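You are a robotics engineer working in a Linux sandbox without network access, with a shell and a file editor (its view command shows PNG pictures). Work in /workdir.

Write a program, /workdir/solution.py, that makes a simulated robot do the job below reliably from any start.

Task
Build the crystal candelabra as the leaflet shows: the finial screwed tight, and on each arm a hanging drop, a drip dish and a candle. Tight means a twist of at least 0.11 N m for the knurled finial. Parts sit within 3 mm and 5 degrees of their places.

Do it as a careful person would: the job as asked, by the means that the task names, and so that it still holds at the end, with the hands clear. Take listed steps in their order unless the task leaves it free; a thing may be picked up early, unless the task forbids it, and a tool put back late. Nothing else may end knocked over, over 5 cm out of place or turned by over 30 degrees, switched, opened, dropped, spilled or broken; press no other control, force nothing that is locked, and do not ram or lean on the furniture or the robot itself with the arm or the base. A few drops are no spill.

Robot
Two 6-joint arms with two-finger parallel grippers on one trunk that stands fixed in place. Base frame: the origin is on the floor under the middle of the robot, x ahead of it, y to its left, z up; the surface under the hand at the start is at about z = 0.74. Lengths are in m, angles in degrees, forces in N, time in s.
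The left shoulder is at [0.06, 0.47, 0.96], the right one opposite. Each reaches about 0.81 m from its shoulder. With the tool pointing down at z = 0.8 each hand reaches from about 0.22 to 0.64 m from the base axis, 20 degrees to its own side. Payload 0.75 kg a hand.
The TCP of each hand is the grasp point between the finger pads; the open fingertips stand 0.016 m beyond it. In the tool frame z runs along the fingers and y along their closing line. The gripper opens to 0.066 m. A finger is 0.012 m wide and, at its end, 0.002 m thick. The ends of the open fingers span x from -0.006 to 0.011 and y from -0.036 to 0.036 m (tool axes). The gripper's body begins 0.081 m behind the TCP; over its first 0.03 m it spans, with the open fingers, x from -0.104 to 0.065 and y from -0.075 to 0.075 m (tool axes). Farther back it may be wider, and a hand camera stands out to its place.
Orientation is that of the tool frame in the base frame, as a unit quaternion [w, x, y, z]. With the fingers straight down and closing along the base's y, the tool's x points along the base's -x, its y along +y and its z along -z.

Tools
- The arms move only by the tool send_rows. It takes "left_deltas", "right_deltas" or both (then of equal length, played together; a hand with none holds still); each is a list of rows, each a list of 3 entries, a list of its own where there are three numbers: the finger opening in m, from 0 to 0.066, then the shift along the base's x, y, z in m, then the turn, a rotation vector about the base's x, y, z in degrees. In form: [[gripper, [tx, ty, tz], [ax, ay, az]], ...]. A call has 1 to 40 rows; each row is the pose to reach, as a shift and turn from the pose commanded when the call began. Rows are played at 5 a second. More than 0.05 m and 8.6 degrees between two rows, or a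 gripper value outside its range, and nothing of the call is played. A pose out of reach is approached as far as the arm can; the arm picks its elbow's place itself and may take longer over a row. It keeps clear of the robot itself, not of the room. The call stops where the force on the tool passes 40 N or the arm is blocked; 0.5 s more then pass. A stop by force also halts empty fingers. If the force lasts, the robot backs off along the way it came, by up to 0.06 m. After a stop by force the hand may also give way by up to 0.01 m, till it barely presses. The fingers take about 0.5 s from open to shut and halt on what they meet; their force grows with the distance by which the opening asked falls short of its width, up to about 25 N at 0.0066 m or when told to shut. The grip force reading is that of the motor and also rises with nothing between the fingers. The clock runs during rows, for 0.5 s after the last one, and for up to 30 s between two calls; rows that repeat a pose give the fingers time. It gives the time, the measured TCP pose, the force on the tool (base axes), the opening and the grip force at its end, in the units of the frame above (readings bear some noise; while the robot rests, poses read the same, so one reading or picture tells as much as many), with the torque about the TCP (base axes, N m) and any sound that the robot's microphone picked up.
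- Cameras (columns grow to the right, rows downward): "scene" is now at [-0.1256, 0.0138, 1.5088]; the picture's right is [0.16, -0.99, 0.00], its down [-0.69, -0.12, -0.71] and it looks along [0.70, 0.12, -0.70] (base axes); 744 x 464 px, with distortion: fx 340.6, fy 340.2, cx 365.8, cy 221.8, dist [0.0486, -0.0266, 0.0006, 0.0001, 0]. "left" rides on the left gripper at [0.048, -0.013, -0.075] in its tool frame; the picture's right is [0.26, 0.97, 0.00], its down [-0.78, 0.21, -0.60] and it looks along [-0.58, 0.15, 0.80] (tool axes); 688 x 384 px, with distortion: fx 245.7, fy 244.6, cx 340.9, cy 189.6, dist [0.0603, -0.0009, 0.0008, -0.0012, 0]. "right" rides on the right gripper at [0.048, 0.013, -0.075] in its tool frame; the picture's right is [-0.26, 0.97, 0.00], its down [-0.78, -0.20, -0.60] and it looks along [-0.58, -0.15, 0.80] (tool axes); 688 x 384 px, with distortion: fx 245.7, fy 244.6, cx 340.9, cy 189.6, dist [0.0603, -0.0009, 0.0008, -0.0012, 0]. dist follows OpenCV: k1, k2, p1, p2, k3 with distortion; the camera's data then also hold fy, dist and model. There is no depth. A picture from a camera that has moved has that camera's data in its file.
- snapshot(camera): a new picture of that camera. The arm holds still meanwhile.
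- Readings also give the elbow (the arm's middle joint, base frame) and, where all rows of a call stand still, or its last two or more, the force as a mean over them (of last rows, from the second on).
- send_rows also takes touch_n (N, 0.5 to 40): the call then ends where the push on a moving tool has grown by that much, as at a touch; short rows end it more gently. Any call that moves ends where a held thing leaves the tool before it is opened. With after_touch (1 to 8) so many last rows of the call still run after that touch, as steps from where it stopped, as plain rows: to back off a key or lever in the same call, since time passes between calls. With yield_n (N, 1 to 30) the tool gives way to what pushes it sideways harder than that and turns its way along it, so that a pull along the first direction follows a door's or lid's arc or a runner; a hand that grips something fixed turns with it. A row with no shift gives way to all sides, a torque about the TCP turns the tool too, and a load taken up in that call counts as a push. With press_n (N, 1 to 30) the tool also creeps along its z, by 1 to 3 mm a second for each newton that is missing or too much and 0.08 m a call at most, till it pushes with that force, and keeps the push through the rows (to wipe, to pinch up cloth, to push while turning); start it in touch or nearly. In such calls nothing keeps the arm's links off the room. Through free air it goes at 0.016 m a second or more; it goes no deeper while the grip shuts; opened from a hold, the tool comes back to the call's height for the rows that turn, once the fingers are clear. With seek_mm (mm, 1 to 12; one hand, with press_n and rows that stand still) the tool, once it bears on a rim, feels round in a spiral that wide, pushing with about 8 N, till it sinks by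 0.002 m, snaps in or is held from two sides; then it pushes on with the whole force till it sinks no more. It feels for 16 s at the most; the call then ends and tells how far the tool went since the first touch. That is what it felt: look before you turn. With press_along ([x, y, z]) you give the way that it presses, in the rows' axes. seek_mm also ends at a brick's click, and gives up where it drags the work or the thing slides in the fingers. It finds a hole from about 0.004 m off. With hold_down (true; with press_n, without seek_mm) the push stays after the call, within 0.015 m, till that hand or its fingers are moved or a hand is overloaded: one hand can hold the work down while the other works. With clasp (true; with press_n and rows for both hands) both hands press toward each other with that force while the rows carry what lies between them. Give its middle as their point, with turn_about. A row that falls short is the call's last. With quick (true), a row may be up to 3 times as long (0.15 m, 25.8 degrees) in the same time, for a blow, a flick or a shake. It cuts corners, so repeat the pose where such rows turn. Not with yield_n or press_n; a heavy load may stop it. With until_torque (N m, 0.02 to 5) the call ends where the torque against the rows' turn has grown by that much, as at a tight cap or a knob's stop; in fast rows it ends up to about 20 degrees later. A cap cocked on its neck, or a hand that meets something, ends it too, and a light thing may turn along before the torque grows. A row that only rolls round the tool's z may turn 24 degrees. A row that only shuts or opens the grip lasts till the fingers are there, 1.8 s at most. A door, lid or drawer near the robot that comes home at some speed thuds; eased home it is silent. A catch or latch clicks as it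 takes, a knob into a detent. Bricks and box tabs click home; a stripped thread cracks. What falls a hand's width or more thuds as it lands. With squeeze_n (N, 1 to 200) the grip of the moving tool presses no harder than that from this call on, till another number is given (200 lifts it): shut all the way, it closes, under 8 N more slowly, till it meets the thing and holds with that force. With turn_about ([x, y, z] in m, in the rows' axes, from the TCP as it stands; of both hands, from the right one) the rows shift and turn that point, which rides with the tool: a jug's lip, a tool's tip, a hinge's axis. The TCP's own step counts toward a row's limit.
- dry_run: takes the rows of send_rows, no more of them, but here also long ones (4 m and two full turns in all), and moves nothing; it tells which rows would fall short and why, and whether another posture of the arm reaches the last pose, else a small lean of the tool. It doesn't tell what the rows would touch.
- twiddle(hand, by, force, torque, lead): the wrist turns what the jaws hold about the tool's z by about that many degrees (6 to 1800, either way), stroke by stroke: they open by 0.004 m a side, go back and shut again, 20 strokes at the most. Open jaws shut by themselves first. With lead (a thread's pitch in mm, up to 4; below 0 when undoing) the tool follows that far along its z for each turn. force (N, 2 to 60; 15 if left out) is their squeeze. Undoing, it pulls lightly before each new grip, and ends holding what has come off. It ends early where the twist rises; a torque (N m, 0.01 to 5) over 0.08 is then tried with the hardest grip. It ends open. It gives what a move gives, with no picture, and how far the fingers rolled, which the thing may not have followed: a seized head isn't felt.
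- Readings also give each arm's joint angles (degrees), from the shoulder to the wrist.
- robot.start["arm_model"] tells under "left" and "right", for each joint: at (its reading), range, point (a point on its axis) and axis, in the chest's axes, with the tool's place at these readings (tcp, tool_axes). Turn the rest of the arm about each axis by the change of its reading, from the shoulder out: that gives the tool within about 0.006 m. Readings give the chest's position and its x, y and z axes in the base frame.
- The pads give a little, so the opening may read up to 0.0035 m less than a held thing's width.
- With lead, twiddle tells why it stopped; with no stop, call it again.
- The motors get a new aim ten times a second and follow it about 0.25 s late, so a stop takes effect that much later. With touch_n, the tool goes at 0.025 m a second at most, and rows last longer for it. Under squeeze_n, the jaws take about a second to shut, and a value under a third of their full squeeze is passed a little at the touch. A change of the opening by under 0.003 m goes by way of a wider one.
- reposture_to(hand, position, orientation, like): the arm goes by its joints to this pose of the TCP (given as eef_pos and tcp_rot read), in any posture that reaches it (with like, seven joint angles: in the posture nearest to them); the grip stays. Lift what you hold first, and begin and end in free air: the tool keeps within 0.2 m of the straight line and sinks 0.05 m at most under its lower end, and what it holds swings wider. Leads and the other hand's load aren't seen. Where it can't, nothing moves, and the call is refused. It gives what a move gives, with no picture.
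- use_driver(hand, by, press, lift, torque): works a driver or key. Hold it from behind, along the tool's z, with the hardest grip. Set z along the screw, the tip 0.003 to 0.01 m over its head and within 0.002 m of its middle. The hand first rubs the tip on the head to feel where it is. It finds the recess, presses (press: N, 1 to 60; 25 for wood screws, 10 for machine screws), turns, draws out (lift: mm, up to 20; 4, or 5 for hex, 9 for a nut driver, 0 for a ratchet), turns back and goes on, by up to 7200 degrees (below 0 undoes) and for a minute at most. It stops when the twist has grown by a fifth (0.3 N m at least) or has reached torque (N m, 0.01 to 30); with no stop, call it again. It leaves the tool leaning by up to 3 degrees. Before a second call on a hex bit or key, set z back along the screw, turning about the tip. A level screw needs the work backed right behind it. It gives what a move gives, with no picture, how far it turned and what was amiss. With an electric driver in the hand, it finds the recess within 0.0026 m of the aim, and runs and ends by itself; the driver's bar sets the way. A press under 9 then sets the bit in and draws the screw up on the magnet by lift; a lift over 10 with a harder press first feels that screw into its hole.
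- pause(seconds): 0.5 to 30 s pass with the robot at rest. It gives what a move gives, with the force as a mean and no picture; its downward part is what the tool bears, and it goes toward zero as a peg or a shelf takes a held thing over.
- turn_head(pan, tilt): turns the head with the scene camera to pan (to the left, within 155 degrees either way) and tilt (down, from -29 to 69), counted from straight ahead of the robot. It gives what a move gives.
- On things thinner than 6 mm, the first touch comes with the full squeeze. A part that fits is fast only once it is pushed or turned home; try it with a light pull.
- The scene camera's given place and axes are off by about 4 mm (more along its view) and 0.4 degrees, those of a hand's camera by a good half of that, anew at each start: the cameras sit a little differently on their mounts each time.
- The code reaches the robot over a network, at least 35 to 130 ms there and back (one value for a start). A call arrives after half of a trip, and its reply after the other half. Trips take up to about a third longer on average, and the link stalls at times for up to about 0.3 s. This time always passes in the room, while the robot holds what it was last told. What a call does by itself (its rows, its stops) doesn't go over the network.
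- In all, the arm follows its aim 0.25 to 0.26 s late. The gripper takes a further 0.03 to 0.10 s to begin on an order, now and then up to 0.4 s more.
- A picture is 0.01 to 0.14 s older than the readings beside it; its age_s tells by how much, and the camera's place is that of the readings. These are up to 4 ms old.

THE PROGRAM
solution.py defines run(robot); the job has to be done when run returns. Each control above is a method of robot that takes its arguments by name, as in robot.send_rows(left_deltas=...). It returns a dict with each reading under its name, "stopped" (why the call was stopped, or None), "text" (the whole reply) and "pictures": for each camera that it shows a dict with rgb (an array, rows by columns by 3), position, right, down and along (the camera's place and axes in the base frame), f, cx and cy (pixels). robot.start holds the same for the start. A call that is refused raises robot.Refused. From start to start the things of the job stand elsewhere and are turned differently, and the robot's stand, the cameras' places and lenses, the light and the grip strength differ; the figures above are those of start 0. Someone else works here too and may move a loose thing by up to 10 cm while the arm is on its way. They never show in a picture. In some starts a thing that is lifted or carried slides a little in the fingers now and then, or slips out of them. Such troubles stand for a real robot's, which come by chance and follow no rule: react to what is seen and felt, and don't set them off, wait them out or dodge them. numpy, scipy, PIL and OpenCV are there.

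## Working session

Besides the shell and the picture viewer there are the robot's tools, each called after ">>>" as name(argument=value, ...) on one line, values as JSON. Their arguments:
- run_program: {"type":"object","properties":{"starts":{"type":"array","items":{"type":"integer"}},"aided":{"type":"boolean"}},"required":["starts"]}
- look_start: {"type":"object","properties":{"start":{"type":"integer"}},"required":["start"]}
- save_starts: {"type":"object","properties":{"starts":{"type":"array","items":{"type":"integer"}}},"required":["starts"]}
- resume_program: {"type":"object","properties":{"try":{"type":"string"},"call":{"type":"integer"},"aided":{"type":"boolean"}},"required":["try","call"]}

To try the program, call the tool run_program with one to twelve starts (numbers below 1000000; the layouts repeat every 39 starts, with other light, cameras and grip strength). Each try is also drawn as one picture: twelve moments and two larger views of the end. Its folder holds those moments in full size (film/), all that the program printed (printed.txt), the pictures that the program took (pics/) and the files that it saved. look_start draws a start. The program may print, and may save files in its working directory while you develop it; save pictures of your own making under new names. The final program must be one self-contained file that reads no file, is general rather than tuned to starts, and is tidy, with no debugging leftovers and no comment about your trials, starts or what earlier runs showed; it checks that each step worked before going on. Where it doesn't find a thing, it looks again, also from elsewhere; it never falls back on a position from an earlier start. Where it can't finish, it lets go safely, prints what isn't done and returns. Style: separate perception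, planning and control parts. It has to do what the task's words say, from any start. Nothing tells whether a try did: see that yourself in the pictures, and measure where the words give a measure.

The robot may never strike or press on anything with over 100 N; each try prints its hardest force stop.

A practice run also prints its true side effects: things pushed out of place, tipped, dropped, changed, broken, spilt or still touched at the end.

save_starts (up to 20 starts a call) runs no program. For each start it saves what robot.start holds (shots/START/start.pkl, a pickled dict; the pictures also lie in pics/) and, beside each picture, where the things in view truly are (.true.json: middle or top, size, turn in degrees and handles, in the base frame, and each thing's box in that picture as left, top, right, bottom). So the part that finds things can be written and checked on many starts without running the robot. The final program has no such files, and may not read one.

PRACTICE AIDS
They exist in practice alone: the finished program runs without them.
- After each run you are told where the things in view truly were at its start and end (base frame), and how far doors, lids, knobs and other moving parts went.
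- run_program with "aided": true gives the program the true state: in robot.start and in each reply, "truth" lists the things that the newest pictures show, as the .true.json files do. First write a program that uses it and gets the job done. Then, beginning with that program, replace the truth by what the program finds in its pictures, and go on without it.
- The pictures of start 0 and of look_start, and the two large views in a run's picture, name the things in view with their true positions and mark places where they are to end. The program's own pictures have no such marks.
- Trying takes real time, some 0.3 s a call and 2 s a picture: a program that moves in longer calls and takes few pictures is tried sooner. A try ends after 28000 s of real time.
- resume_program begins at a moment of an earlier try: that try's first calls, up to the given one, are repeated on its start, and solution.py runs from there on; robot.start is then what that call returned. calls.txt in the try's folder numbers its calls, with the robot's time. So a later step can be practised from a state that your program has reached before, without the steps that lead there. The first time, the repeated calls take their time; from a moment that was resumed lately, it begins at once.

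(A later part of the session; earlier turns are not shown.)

```bash
cd /workdir && ls -la . src dev runs && wc -l src/*.py
```

```text
.:
total 160
drwxr-xr-x  8 agent agent   4096 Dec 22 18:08 .
drwxr-xr-x 22 root  root    4096 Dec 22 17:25 ..
drwxr-xr-x  2 agent agent   4096 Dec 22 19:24 dev
drwxr-xr-x  2 agent agent   4096 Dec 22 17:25 pics
drwxr-xr-x 38 agent agent   4096 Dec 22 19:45 runs
drwxr-xr-x 41 agent agent   4096 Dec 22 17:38 shots
-rw-r--r--  1 agent agent 124625 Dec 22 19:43 solution.py
drwxr-xr-x  2 agent agent   4096 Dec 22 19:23 src
drwxr-xr-x  3 agent agent   4096 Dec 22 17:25 start0

dev:
total 644
drwxr-xr-x 2 agent agent   4096 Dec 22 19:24 .
drwxr-xr-x 8 agent agent   4096 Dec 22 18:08 ..
-rw-r--r-- 1 agent agent  45718 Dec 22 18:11 ba.pkl
-rw-r--r-- 1 agent agent   6033 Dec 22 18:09 ba.py
-rw-r--r-- 1 agent agent   1946 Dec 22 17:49 base0.py
-rw-r--r-- 1 agent agent    279 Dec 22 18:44 build.py
-rw-r--r-- 1 agent agent   5323 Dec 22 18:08 cal.py
-rw-r--r-- 1 agent agent    697 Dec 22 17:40 cam0.py
-rw-r--r-- 1 agent agent    931 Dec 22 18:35 colplot.py
-rw-r--r-- 1 agent agent 291250 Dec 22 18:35 colstat.pkl
-rw-r--r-- 1 agent agent   1720 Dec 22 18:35 colstat.py
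-rw-r--r-- 1 agent agent    557 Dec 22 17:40 e1.py
-rw-r--r-- 1 agent agent   1734 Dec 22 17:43 e2.py
-rw-r--r-- 1 agent agent   2113 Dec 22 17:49 e3.py
-rw-r--r-- 1 agent agent    530 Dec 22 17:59 e4.py
-rw-r--r-- 1 agent agent   1551 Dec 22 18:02 e5.py
-rw-r--r-- 1 agent agent   1527 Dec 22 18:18 e6.py
-rw-r--r-- 1 agent agent   1085 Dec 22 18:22 e7.py
-rw-r--r-- 1 agent agent    672 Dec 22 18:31 e8.py
-rw-r--r-- 1 agent agent   2301 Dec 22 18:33 feas.py
-rw-r--r-- 1 agent agent   4177 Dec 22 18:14 fing.py
-rw-r--r-- 1 agent agent   1925 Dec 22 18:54 fr.py
-rw-r--r-- 1 agent agent   1929 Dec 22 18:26 hull.py
-rw-r--r-- 1 agent agent   1406 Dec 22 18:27 hull2.py
-rw-r--r-- 1 agent agent   1483 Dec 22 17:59 jarm.py
-rw-r--r-- 1 agent agent  55461 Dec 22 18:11 kerr.pkl
-rw-r--r-- 1 agent agent   1332 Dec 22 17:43 kin0.py
-rw-r--r-- 1 agent agent    698 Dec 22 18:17 lay.py
-rw-r--r-- 1 agent agent   1716 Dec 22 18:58 lib.py
-rw-r--r-- 1 agent agent    787 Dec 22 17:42 mont.py
-rw-r--r-- 1 agent agent   4419 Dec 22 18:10 pm.py
-rw-r--r-- 1 agent agent    311 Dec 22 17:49 rec.py
-rw-r--r-- 1 agent agent   2421 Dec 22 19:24 replay.py
-rw-r--r-- 1 agent agent   2172 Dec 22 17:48 sfm.py
-rw-r--r-- 1 agent agent   2732 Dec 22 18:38 t1.py
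-rw-r--r-- 1 agent agent    530 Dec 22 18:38 t2.py
-rw-r--r-- 1 agent agent   2851 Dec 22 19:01 t3.py
-rw-r--r-- 1 agent agent   1652 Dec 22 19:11 t4.py
-rw-r--r-- 1 agent agent   1653 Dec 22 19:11 t5.py
-rw-r--r-- 1 agent agent   6290 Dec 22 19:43 tail.py
-rw-r--r-- 1 agent agent    623 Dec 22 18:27 top.py
-rw-r--r-- 1 agent agent  69636 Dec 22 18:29 truecams.pkl
-rw-r--r-- 1 agent agent   1795 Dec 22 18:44 x1.py
-rw-r--r-- 1 agent agent   1840 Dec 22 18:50 x2.py
-rw-r--r-- 1 agent agent      0 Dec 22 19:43 x3.py

runs:
total 152
drwxr-xr-x 38 agent agent 4096 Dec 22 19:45 .
drwxr-xr-x  8 agent agent 4096 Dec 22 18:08 ..
drwxr-xr-x  3 agent agent 4096 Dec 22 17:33 002_start1
drwxr-xr-x  4 agent agent 4096 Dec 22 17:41 004_start11
drwxr-xr-x  4 agent agent 4096 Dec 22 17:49 005_start11
drwxr-xr-x  4 agent agent 4096 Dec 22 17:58 006_start0
drwxr-xr-x  4 agent agent 4096 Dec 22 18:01 007_start1
drwxr-xr-x  4 agent agent 4096 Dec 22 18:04 008_start12
drwxr-xr-x  4 agent agent 4096 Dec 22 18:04 008_start16
drwxr-xr-x  4 agent agent 4096 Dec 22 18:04 008_start24
drwxr-xr-x  4 agent agent 4096 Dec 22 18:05 008_start28
drwxr-xr-x  4 agent agent 4096 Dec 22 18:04 008_start3
drwxr-xr-x  4 agent agent 4096 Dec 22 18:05 008_start31
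drwxr-xr-x  4 agent agent 4096 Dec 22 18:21 009_start11
drwxr-xr-x  4 agent agent 4096 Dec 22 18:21 009_start30
drwxr-xr-x  4 agent agent 4096 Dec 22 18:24 010_start11
drwxr-xr-x  4 agent agent 4096 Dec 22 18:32 011_start11
drwxr-xr-x  4 agent agent 4096 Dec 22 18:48 012_start0
drwxr-xr-x  4 agent agent 4096 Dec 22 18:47 012_start13
drwxr-xr-x  4 agent agent 4096 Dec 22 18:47 012_start17
drwxr-xr-x  4 agent agent 4096 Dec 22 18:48 012_start2
drwxr-xr-x  4 agent agent 4096 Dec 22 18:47 012_start20
drwxr-xr-x  4 agent agent 4096 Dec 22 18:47 012_start22
drwxr-xr-x  4 agent agent 4096 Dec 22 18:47 012_start27
drwxr-xr-x  4 agent agent 4096 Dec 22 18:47 012_start33
drwxr-xr-x  4 agent agent 4096 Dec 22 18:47 012_start36
drwxr-xr-x  4 agent agent 4096 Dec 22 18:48 012_start4
drwxr-xr-x  4 agent agent 4096 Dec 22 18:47 012_start6
drwxr-xr-x  4 agent agent 4096 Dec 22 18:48 012_start9
drwxr-xr-x  4 agent agent 4096 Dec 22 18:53 013_start0
drwxr-xr-x  4 agent agent 4096 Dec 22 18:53 013_start2
drwxr-xr-x  4 agent agent 4096 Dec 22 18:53 013_start4
drwxr-xr-x  5 agent agent 4096 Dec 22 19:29 014_start2
drwxr-xr-x  5 agent agent 4096 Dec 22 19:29 014_start4
drwxr-xr-x  5 agent agent 4096 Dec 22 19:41 015_start2
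drwxr-xr-x  5 agent agent 4096 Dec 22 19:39 015_start4
drwxr-xr-x  5 agent agent 4096 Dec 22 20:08 016_start2
drwxr-xr-x  5 agent agent 4096 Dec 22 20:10 016_start4

src:
total 144
drwxr-xr-x 2 agent agent  4096 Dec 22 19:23 .
drwxr-xr-x 8 agent agent  4096 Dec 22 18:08 ..
-rw-r--r-- 1 agent agent   600 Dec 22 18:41 00_head.py
-rw-r--r-- 1 agent agent  5917 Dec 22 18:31 10_geometry.py
-rw-r--r-- 1 agent agent 15386 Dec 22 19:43 20_models.py
-rw-r--r-- 1 agent agent 17168 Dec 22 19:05 30_pictures.py
-rw-r--r-- 1 agent agent 15316 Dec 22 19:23 32_world.py
-rw-r--r-- 1 agent agent 10838 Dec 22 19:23 40_finding.py
-rw-r--r-- 1 agent agent 22243 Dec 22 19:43 50_planning.py
-rw-r--r-- 1 agent agent  9063 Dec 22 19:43 60_control.py
-rw-r--r-- 1 agent agent 17775 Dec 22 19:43 70_skills.py
-rw-r--r-- 1 agent agent  4029 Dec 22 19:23 80_job.py
    17 src/00_head.py
   151 src/10_geometry.py
   305 src/20_models.py
   294 src/30_pictures.py
   292 src/32_world.py
   192 src/40_finding.py
   377 src/50_planning.py
   170 src/60_control.py
   363 src/70_skills.py
    98 src/80_job.py
  2259 total
```

```bash
cd /workdir && cat src/00_head.py src/10_geometry.py src/20_models.py
```

```text
"""Builds the crystal candelabra with two arms, three cameras and 3-D models of the parts.

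The file has four parts: shared geometry, perception, planning and control, and ends with the job itself.
Lengths are in metres and angles in degrees, except in the part drawings, which are in millimetres.
"""
import itertools
from dataclasses import dataclass, field
from functools import cached_property

import cv2
import numpy as np
from scipy import ndimage
from scipy.linalg import block_diag
from scipy.sparse.csgraph import dijkstra
from scipy.spatial.transform import Rotation

cv2.setNumThreads(1)


# ======================================================================================================================
# Geometry
# ======================================================================================================================

MM = 0.001
X, Y, Z = np.eye(3)


def unit(v):
    v = np.asarray(v, float)
    return v / np.maximum(np.linalg.norm(v, axis=-1, keepdims=True), 1e-12)


def length(v):
    return float(np.linalg.norm(v))


def rotation(vector):
    """The matrix of a rotation vector in radians."""
    return cv2.Rodrigues(np.asarray(vector, float))[0]


def rotation_vector(matrix):
    return Rotation.from_matrix(matrix).as_rotvec()


def about(axis, degrees):
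    return rotation(np.asarray(axis) * np.radians(degrees))


def pose(position=(0, 0, 0), turn=np.eye(3)):
    """A 4 x 4 frame, or an array of them."""
    frame = np.zeros(np.broadcast_shapes(np.shape(position)[:-1], np.shape(turn)[:-2]) + (4, 4))
    frame[..., :3, :3], frame[..., :3, 3], frame[..., 3, 3] = turn, position, 1
    return frame


def inverse(frame):
    back = np.swapaxes(frame[..., :3, :3], -1, -2)
    return pose(-(back @ frame[..., :3, 3:])[..., 0], back)


def apply(frame, points):
    """Points carried by a frame; an array of frames gives one set of points for each."""
    shift = frame[:3, 3] if frame.ndim == 2 else frame[..., None, :3, 3]
    return np.asarray(points) @ np.swapaxes(frame[..., :3, :3], -1, -2) + shift


def shifted(frame, shift):
    return pose(frame[..., :3, 3] + shift, frame[..., :3, :3])


def nudged(frame, step):
    """The frame moved by step[:3] and turned about its own origin by step[3:] (radians), both in the parent's axes."""
    return pose(frame[:3, 3] + step[:3], rotation(step[3:]) @ frame[:3, :3])


def difference(frame, reference):
    """The step that nudges the reference onto the frame."""
    return np.r_[frame[:3, 3] - reference[:3, 3], rotation_vector(frame[:3, :3] @ reference[:3, :3].T)]


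def turned_about(frame, turn, point):
    return pose(point + turn @ (frame[:3, 3] - point), turn @ frame[:3, :3])


def angle_between(a, b):
    return float(np.degrees(np.arccos(np.clip(unit(a) @ unit(b), -1, 1))))


def aligning(a, b):
    """The smallest rotation that takes direction a to direction b."""
    axis = np.cross(a, b)
    if length(axis) < 1e-9:
        axis = np.cross(a, X if abs(unit(a)[0]) < 0.9 else Y)
    return about(unit(axis), angle_between(a, b))


def heading(v):
    return float(np.degrees(np.arctan2(v[1], v[0])))


def wrapped(degrees, period=360):
    return (degrees + period / 2) % period - period / 2


def skew(v):
    return np.array([[0, -v[2], v[1]], [v[2], 0, -v[0]], [-v[1], v[0], 0]])


class Mesh:
    """Triangles with outward normals and their edges, from pieces of (vertices in mm, faces, material)."""

    def __init__(self, *pieces):
        starts = np.cumsum([0] + [len(piece[0]) for piece in pieces])
        self.vertices = np.vstack([piece[0] for piece in pieces]) * MM
        self.faces = np.vstack([piece[1] + start for piece, start in zip(pieces, starts)])
        self.material = np.concatenate([np.full(len(piece[1]), piece[2]) for piece in pieces])
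        corners = self.vertices[self.faces]
        self.normals = unit(np.cross(corners[:, 1] - corners[:, 0], corners[:, 2] - corners[:, 0]))
        self.offsets = (self.normals * corners[:, 0]).sum(1)
        sides = np.sort(self.faces[:, [0, 1, 1, 2, 2, 0]].reshape(-1, 2), axis=1)
        order = np.lexsort(sides.T)
        shared = np.flatnonzero((sides[order[1:]] == sides[order[:-1]]).all(1))
        self.edges = sides[order[shared]]
        self.beside = np.c_[order[shared], order[shared + 1]] // 3
        self.sharp = (self.normals[self.beside[:, 0]] * self.normals[self.beside[:, 1]]).sum(1) < 0.5
        self.middle = (self.vertices.min(0) + self.vertices.max(0)) / 2
        self.radius = np.linalg.norm(self.vertices - self.middle, axis=1).max()


def skin(rings, material):
    """A surface over closed rings of points; the rings run anticlockwise about the way from one to the next."""
    rings = np.asarray(rings, float)
    count, size = rings.shape[:2]
    index = np.arange(count * size).reshape(count, size)
    a, b = index[:-1], np.roll(index[:-1], -1, axis=1)
    c, d = np.roll(index[1:], -1, axis=1), index[1:]
    faces = np.r_[np.stack([a, b, c], -1).reshape(-1, 3), np.stack([a, c, d], -1).reshape(-1, 3)]
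    return rings.reshape(-1, 3), faces, material


def lathe(profile, material, at=(0, 0, 0), sides=24):
    """A body turned about z; the profile of (radius, z) goes up the outside."""
    turns = np.linspace(0, 2 * np.pi, sides, endpoint=False)
    grow = 2 / (1 + np.cos(np.pi / sides))
    rings = [np.c_[grow * max(r, 0.01) * np.cos(turns), grow * max(r, 0.01) * np.sin(turns), np.full(sides, z)]
             for r, z in profile]
    return skin(np.array(rings) + at, material)


def slab(profile, material, at=(0, 0, 0), turn=0):
    """Like a lathe with a rectangular section; the profile holds (half length, half width, z)."""
    rings = [[(a, b, z), (-a, b, z), (-a, -b, z), (a, -b, z)] for a, b, z in np.maximum(profile, [0.01, 0.01, -1e3])]
    return skin((np.array(rings) + at) @ about(Z, turn).T, material)


def box(xs, ys, zs, material):
    a, b = (xs[1] - xs[0]) / 2, (ys[1] - ys[0]) / 2
    return slab([(0, 0, zs[0]), (a, b, zs[0]), (a, b, zs[1]), (0, 0, zs[1])], material, (np.mean(xs), np.mean(ys), 0))


def tube(path, radius, material, sides=10):
    """A round tube along a path of (x, z) points."""
    middle = np.insert(np.asarray(path, float), 1, 0, axis=1)
    across = np.cross(Y, unit(np.gradient(middle, axis=0)))
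    turns = np.linspace(0, 2 * np.pi, sides, endpoint=False)[:, None]
    radius = radius * 2 / (1 + np.cos(np.pi / sides))
    return skin([p + radius * (np.cos(turns) * n + np.sin(turns) * Y) for p, n in zip(middle, across)], material)


# ======================================================================================================================
# Models of the parts
# ======================================================================================================================

TABLE = 0.74
BOARD_TOP, BOARD_HALF = TABLE + 0.014, np.array([0.12, 0.16])
FOOT = 0.08  # the radius of the stand's marble foot
BRASS, PINK, BLUE, OAK, CREAM, MARBLE, GLASS, SHADE = range(8)
PAD = np.array([0.0035, 0, 0.008])  # where a gripped spot lies in the tool frame
WIDE_OPEN = 0.066


@dataclass
class Grasp:
    frame: np.ndarray  # the tool in the part's frame
    width: float
    cost: float = 0.0
    axis: np.ndarray = None  # the way in which the gripped stretch runs, in the part's frame

    @property
    def opening(self):
        return min(self.width + 0.018, WIDE_OPEN)


def grasps_at(spot, width, leans, cost=0.0, axis=Z, turns=(0,), pad=PAD):
    """Grasps across a stretch of a part; a lean of 0 comes down its axis and a turn of 0 closes along y."""
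    found = []
    for lean, turn, roll in itertools.product(leans, turns, (0, 180)):
        tool = aligning(Z, axis) @ about(Z, turn) @ about(Y, 180 - lean) @ about(Z, roll)
        found.append(Grasp(pose(np.array(spot) * MM - tool @ pad, tool), width * MM, cost, unit(axis)))
    return found


@dataclass(eq=False)
class Kind:
    name: str
    mesh: Mesh
    round: bool = True
    count: int = 1
    lying: float = 90  # the tilt of a round part that has fallen over
    holds: list = field(default_factory=list)

    @property
    def material(self):
        return self.mesh.material[0]

    @cached_property
    def grasps(self):
        """The holds in which only the pads touch the part."""
        def gap(grasp, opening, back):
            spheres = hand_spheres(opening)
            return (self.distance(apply(grasp.frame, spheres[:, :3] - back * Z)) - spheres[:, 3]).min()
        return [grasp for grasp in self.holds if gap(grasp, grasp.width, 0) > -0.0025
                and min(gap(grasp, grasp.opening, back) for back in (0, 0.012, 0.025, 0.04)) > 0.002]

    @cached_property
    def costs(self):
        return np.array([grasp.cost for grasp in self.grasps])

    @cached_property
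    def partners(self):
        """For each two grasps, whether they are likely to leave each other room in a hand-over."""
        frames = np.array([grasp.frame for grasp in self.grasps])
        ways, pads = frames[:, :3, 2], apply(frames, PAD[None])[:, 0]
        if self.round:
            leans = np.arccos(np.clip(ways[:, 2], -1, 1))
            facing = np.cos(leans[:, None] + leans)
        else:
            facing = ways @ ways.T
        apart = np.linalg.norm(pads[:, None] - pads, axis=-1)
        return facing < np.where(apart > 0.018, 0.1, -0.45)

    @cached_property
    def core(self):
        """Points just inside the part, where it has its main colour."""
        points, materials, normals = self.surface
        points = (points - 0.0015 * normals)[materials == self.material]
        points = points[np.unique(np.floor(points / 0.008), axis=0, return_index=True)[1]]
        return points[::1 + len(points) // 90]

    @cached_property
    def resting_turns(self):
        """Ways in which the part may lie about."""
        if not self.round:
            return Rotation.random(2500, random_state=0).as_matrix()
        tilts = turns_about(0, np.array([0, 15, 30, 180] if self.lying == 180 else [0, self.lying, 180]))
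        headings = turns_about(2, np.arange(0, 360, 20))
        return (headings[:, None, None] @ tilts[:, None] @ headings[::3]).reshape(-1, 3, 3)

    @property
    def wobble(self):
        """How much a search may turn the part about the room's axes, in radians."""
        return [0.15] * 3 if not self.round or self.lying == 180 else [0, 0, 0.25]

    @cached_property
    def surface(self):
        """Points strewn densely over the surface, with the material and the normal at each."""
        corners = self.mesh.vertices[self.mesh.faces]
        area = np.linalg.norm(np.cross(corners[:, 1] - corners[:, 0], corners[:, 2] - corners[:, 0]), axis=1) / 2
        random = np.random.default_rng(0)
        faces = random.choice(len(area), int(2.5 * area.sum() / self.cell ** 2), p=area / area.sum())
        points = np.einsum("nk,nki->ni", random.dirichlet(np.ones(3), len(faces)), corners[faces])
        return points, self.mesh.material[faces], self.mesh.normals[faces]

    @property
    def cell(self):
        return 0.0015 if self.mesh.radius < 0.1 else 0.003

    @cached_property
    def shell(self):
        """A few surface points that stand for the part where it moves."""
        points = self.surface[0]
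        return points[np.unique(np.floor(points / 0.011), axis=0, return_index=True)[1]]

    @cached_property
    def distances(self):
        points = self.surface[0]
        corner = points.min(0) - 0.012
        cells = tuple(np.rint((points - corner) / self.cell).astype(int).T)
        nearest = np.full(np.rint((points.max(0) + 0.012 - corner) / self.cell).astype(int) + 1, -1, np.int32)
        nearest[cells] = np.arange(len(points))
        hits = nearest[tuple(ndimage.distance_transform_edt(nearest < 0, return_distances=False, return_indices=True))]
        centres = np.moveaxis(np.indices(nearest.shape, np.float32), 0, -1) * self.cell + corner.astype(np.float32)
        gap = np.linalg.norm(centres - points.astype(np.float32)[hits], axis=-1)
        return corner, np.where(ndimage.binary_fill_holes(nearest >= 0) & (nearest < 0), -gap, gap)

    def distance(self, points):
        """The distance from the part to points in its frame; an underestimate far away."""
        corner, grid = self.distances
        place = (points - corner) / self.cell
        inside = np.clip(place, 0, np.array(grid.shape) - 1)
        near = grid[tuple(np.moveaxis(np.rint(inside).astype(int), -1, 0))]
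        beyond = np.linalg.norm(place - inside, axis=-1) * self.cell
        return np.where(beyond > 0, np.hypot(near, beyond), near)


def fork():
    outline = [(81, -10), (138.2, -10), (138.2, -2.7), (121.7, -2.7), (121.7, 2.7), (138.2, 2.7), (138.2, 10), (81, 10)]
    vertices, faces, _ = skin([[(x, y, z) for x, y in outline] for z in (17.4, 20.3)], BRASS)
    lid = np.array([(0, 1, 2), (0, 2, 3), (0, 3, 4), (0, 4, 7), (4, 5, 6), (4, 6, 7)])
    return vertices, np.r_[faces, lid[:, ::-1], lid + 8], BRASS


def board(*blocks):
    return Mesh(box((-120, 120), (-160, 160), (0, 14), BLUE),
                *[box((x - half, x + half), (y - half, y + half), (13, top), OAK) for x, y, half, top in blocks])


LEANS = range(0, 181, 15)
SIDEWAYS = range(30, 151, 15)
ALL_ROUND = range(0, 360, 30)

STAND = Kind("stand", Mesh(
    lathe([(0, 0), (80, 0), (80, 22.7), (74.9, 26.2), (0, 26.2)], MARBLE, sides=48),
    lathe([(33.4, 25), (33.4, 29.9), (10.9, 47.3), (8.9, 54.9), (15.6, 67), (9, 79.8), (12.2, 85.7), (33.7, 90.8),
           (39.8, 97.1), (39.8, 119), (0, 119)], BRASS, sides=36),
    lathe([(3.7, 118), (3.7, 235), (0, 235)], BRASS, sides=12),
    *[slab([(7.1, 4, 118.5), (7.1, 4, 119.05), (0, 0, 119.05)], SHADE, (26, 0, 0), turn) for turn in (0, 120, 240)]),
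    round=False, holds=grasps_at((0, 0, 55), 27, range(55, 81, 5), turns=range(0, 360, 15), pad=PAD - 0.004 * Z)
    + grasps_at((0, 0, 67), 31, range(55, 81, 5), turns=range(0, 360, 15), pad=PAD - 0.004 * Z))
COLUMN = Kind("column", Mesh(
    lathe([(4.6, 0), (12.8, 0), (13.8, 5.1), (9, 14.8), (9.2, 31.5), (16.5, 57.6), (16.5, 71.1), (9.4, 92), (11.9, 105),
           (4.6, 105), (4.6, 0)], PINK)),
    holds=grasps_at((0, 0, 64), 33, LEANS) + grasps_at((0, 0, 23), 18, range(60, 121, 15), 1.0))
FINIAL = Kind("finial", Mesh(
    lathe([(0, 0), (13.2, 0), (13.2, 15.8), (7.8, 19.8), (0, 19.8)], BRASS),
    lathe([(7.8, 19.8), (14, 30), (11, 39), (0, 50)], GLASS, sides=12)),
    holds=grasps_at((0, 0, 9.5), 26.4, [0], pad=0.007 * Z) + grasps_at((0, 0, 9.5), 26.4, LEANS[1:])
    + grasps_at((0, 0, 30), 27, SIDEWAYS, 2.0))
ARM = Kind("arm", Mesh(
    box((-7.1, 7.1), (-3.3, 3.3), (-19, 0), BRASS),
    box((-6.7, 6.7), (-5.8, 5.8), (0, 19), BRASS),
    tube([(0, 18), (0.3, 34.2), (5.5, 42.1), (18.6, 44.1), (29.7, 41), (35.5, 33.2), (40.7, -1.9), (45.5, -8.8),
          (53.3, -12.5), (68, -12.4), (76.1, -7.5), (80, 0.1), (80.2, 24.6)], 4.8, BRASS),
    lathe([(0, 23.6), (6, 23.6), (19, 32.8), (19, 35.5), (14.5, 35.5), (13.5, 61.4), (11.2, 61.4), (11.2, 39.3),
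           (0, 39.3)], BRASS, (80.2, 0, 0)),
    fork()), round=False, count=3,
    holds=grasps_at((80.2, 0, 50), 28, range(0, 136, 15), 0.5, turns=ALL_ROUND)
    + grasps_at((37, 0, 24), 9.6, range(0, 136, 15), 1.0, axis=(-0.15, 0, 1), turns=ALL_ROUND)
    + grasps_at((0, 0, 12), 11.6, range(0, 136, 15), 1.0, turns=(0, 90, 180, 270)))
DROP = Kind("drop", Mesh(
    lathe([(0, 65.1), (2.1, 65.1), (7.4, 66.9), (7.4, 78), (5.6, 80), (0, 80)], BRASS, sides=16),
    lathe([(1.4, 47), (1.4, 66)], BRASS, sides=10),
    lathe([(0, 0), (9, 14), (9, 30), (3, 48), (0, 48)], GLASS, sides=12)), count=3,
    holds=grasps_at((0, 0, 73), 14.8, range(0, 136, 15), pad=PAD + 0.002 * Z) + grasps_at((0, 0, 24), 18, range(60, 181, 15), 1.0))
DISH = Kind("dish", Mesh(
    lathe([(14.8, 0), (19, 0), (26.8, 5.1), (27.5, 14), (25.5, 14), (24.4, 7.8), (14.8, 2.8), (14.8, 0)], PINK, sides=32)),
    count=3, lying=180, holds=grasps_at((0, 0, 10), 54.5, LEANS))
CANDLE = Kind("candle", Mesh(lathe([(0, 0), (10.8, 0), (9.2, 112.9), (3, 121.9), (0, 121.9)], CREAM)), count=3,
              holds=grasps_at((0, 0, 95), 19, range(0, 121, 15), 0.3) + grasps_at((0, 0, 60), 20, SIDEWAYS)
              + grasps_at((0, 0, 25), 21, range(60, 181, 15), 0.5))
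ARM_BOARD = Kind("arm board", board(*[(-30, y, 13.9, 48.7) for y in (-100, 0, 100)]), round=False)
CANDLE_BOARD = Kind("candle board", board(*[(x, -110, 15.9, 48.7) for x in (-80, 0, 80)],
                                          *[(x, 100, 17.2, 34.7) for x in (-80, 0, 80)]), round=False)

PARTS = (COLUMN, FINIAL, ARM, DROP, DISH, CANDLE)
HOLDERS = {ARM: [pose((-0.03, y, 0.0487), about(Y, 3)) for y in (-0.1, 0, 0.1)],
           DROP: [pose((x, -0.11, 0.014)) for x in (-0.08, 0, 0.08)],
           CANDLE: [pose((x, 0.1, 0.014)) for x in (-0.08, 0, 0.08)]}

# Where the parts belong: column, finial and arms in the stand's frame, the others in their arm's.
SOCKETS = [pose(turn=about(Z, turn)) @ pose((0.026, 0, 0.119)) for turn in (0, 120, 240)]
SEATS = {COLUMN: pose((0, 0, 0.119)), FINIAL: pose((0, 0, 0.224)), DROP: pose((0.125, 0, -0.045)),
         DISH: pose((0.0802, 0, 0.0355)), CANDLE: pose((0.0802, 0, 0.0393))}
# The way to the seat, as offsets from it: where the part waits, and where it is about to meet its counterpart.
WAYS_IN = {COLUMN: [(0, 0, 0.131), (0, 0, 0.119)], FINIAL: [(0, 0, 0.028), (0, 0, 0.015)],
           ARM: [(0, 0, 0.036), (0, 0, 0.022)], DROP: [(0.031, 0, 0.009), (0.019, 0, 0.009), (0, 0, 0.009)],
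           DISH: [(0, 0, 0.043), (0, 0, 0.029)], CANDLE: [(0, 0, 0.039), (0, 0, 0.025)]}
THREAD, PITCH = 0.0076, 0.00125  # how far the finial goes down its thread, in all and per turn
TIPS = {kind: np.zeros(3) for kind in PARTS} | {ARM: -0.019 * Z, DROP: 0.058 * Z}  # what meets the counterpart first


# ======================================================================================================================
# Model of the robot
# ======================================================================================================================

SIDES = ("left", "right")
JOINT_LOW = np.array([-120, -100, 17, -170, 22, -170])
JOINT_HIGH = np.array([120, 66, 160, 170, 115, 170])
UPPER_ARM, FOREARM, HAND = np.array([0.06, 0, 0.3]), 0.3, 0.2
STRETCHED = 17  # the elbow reads about 11 degrees when the arm is straight
FINGER_TIP = 0.0143


def shoulder(side):
    return np.array([0.06, 0.47 if side == "left" else -0.47, 0.96])


def handedness(side):
    return -1 if side == "left" else 1


def turns_about(axis, degrees):
    """Rotation matrices about axis 0, 1 or 2 for an array of angles."""
    c, s = np.cos(np.radians(degrees)), np.sin(np.radians(degrees))
    i, j = (axis + 1) % 3, (axis + 2) % 3
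    matrix = np.zeros(np.shape(degrees) + (3, 3))
    matrix[..., axis, axis] = 1
    matrix[..., i, i], matrix[..., i, j], matrix[..., j, i], matrix[..., j, j] = c, -s, s, c
    return matrix


def linkage(side, joints):
    """The tool frames and the elbows for an array of six joint angles each."""
    q = np.moveaxis(np.asarray(joints, float), -1, 0)
    sign = handedness(side)
    upper = turns_about(2, sign * q[0]) @ turns_about(1, q[1])
    lower = upper @ turns_about(1, q[2] - 90)
    tool = lower @ turns_about(0, sign * q[3]) @ turns_about(1, q[4]) @ turns_about(0, sign * q[5]) @ turns_about(1, 90)
    elbow = shoulder(side) + upper @ UPPER_ARM
    return pose(elbow + FOREARM * lower[..., 0] + HAND * tool[..., 2], tool), elbow


def forward(side, joints):
    return linkage(side, joints)[0]


def joints_for(side, tools):
    """The joint angles for an array of tool frames, and by how many degrees they keep within their limits."""
    wrist = tools[..., :3, 3] - HAND * tools[..., :3, 2] - shoulder(side)
    upper, crook = length(UPPER_ARM), np.degrees(np.arctan2(UPPER_ARM[0], UPPER_ARM[2]))
    reach = np.linalg.norm(wrist, axis=-1)
    arc = lambda cosine: np.degrees(np.arccos(np.clip(cosine, -1, 1)))
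    swing = np.degrees(np.arctan2(wrist[..., 1], wrist[..., 0]))
    lift = arc(wrist[..., 2] / reach) - arc((upper ** 2 + reach ** 2 - FOREARM ** 2) / (2 * upper * reach)) - crook
    bend = 180 + crook - arc((upper ** 2 + FOREARM ** 2 - reach ** 2) / (2 * upper * FOREARM))
    rest = np.swapaxes(turns_about(2, swing) @ turns_about(1, lift + bend - 90), -1, -2) @ tools[..., :3, :3]
    twist = np.degrees(np.arctan2(rest[..., 1, 2], -rest[..., 2, 2]))
    roll = np.degrees(np.arctan2(rest[..., 0, 1], -rest[..., 0, 0]))
    sign = handedness(side)
    joints = np.stack([sign * swing, lift, bend, sign * twist, arc(rest[..., 0, 2]), sign * roll], -1)
    return joints, joint_room(joints)


def joint_room(joints):
    return np.minimum(joints - JOINT_LOW, JOINT_HIGH - joints).min(-1)


def finger_section(z):
    """The least and greatest x and y of a finger at the tool's z; y counts outward from the jaw's opening."""
    back = np.minimum((FINGER_TIP - z) / 0.07, 1)
    return tuple(MM * (tip + back * (root - tip)) for tip, root in ((-1, -25), (9, 23), (0, 6.5), (2, 31)))


def finger_spheres():
    spheres = []
    for z in np.array([13.5, 9, 3, -4, -12, -21, -32, -45, -60]) * MM:
        x0, x1, y0, y1 = finger_section(z)
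        radius = (y1 - y0) / 2
        spheres += [(x, y0 + radius, z, radius + 0.02 * (FINGER_TIP - z)) for x in np.linspace(x0 + radius, x1 - radius, 3)]
    return np.array(spheres)


FINGER = finger_spheres()
HOUSING = MM * np.array([(x, y, -94, 25) for x in (-11, 11) for y in (-56, -28, 0, 28, 56)]
                        + [(48, -10, -86, 20), (48, 10, -86, 20), (-48, 0, -122, 25), (-87, 0, -117, 37),
                           (0, 0, -135, 36), (0, 0, -168, 36), (0, 0, -200, 38)])


def hand_spheres(opening):
    """Spheres (x, y, z, radius) that cover the gripper, in the tool frame; the fingers' come first."""
    finger = FINGER + [0, opening / 2, 0, 0]
    return np.r_[finger, finger * [1, -1, 1, 1], HOUSING]
```

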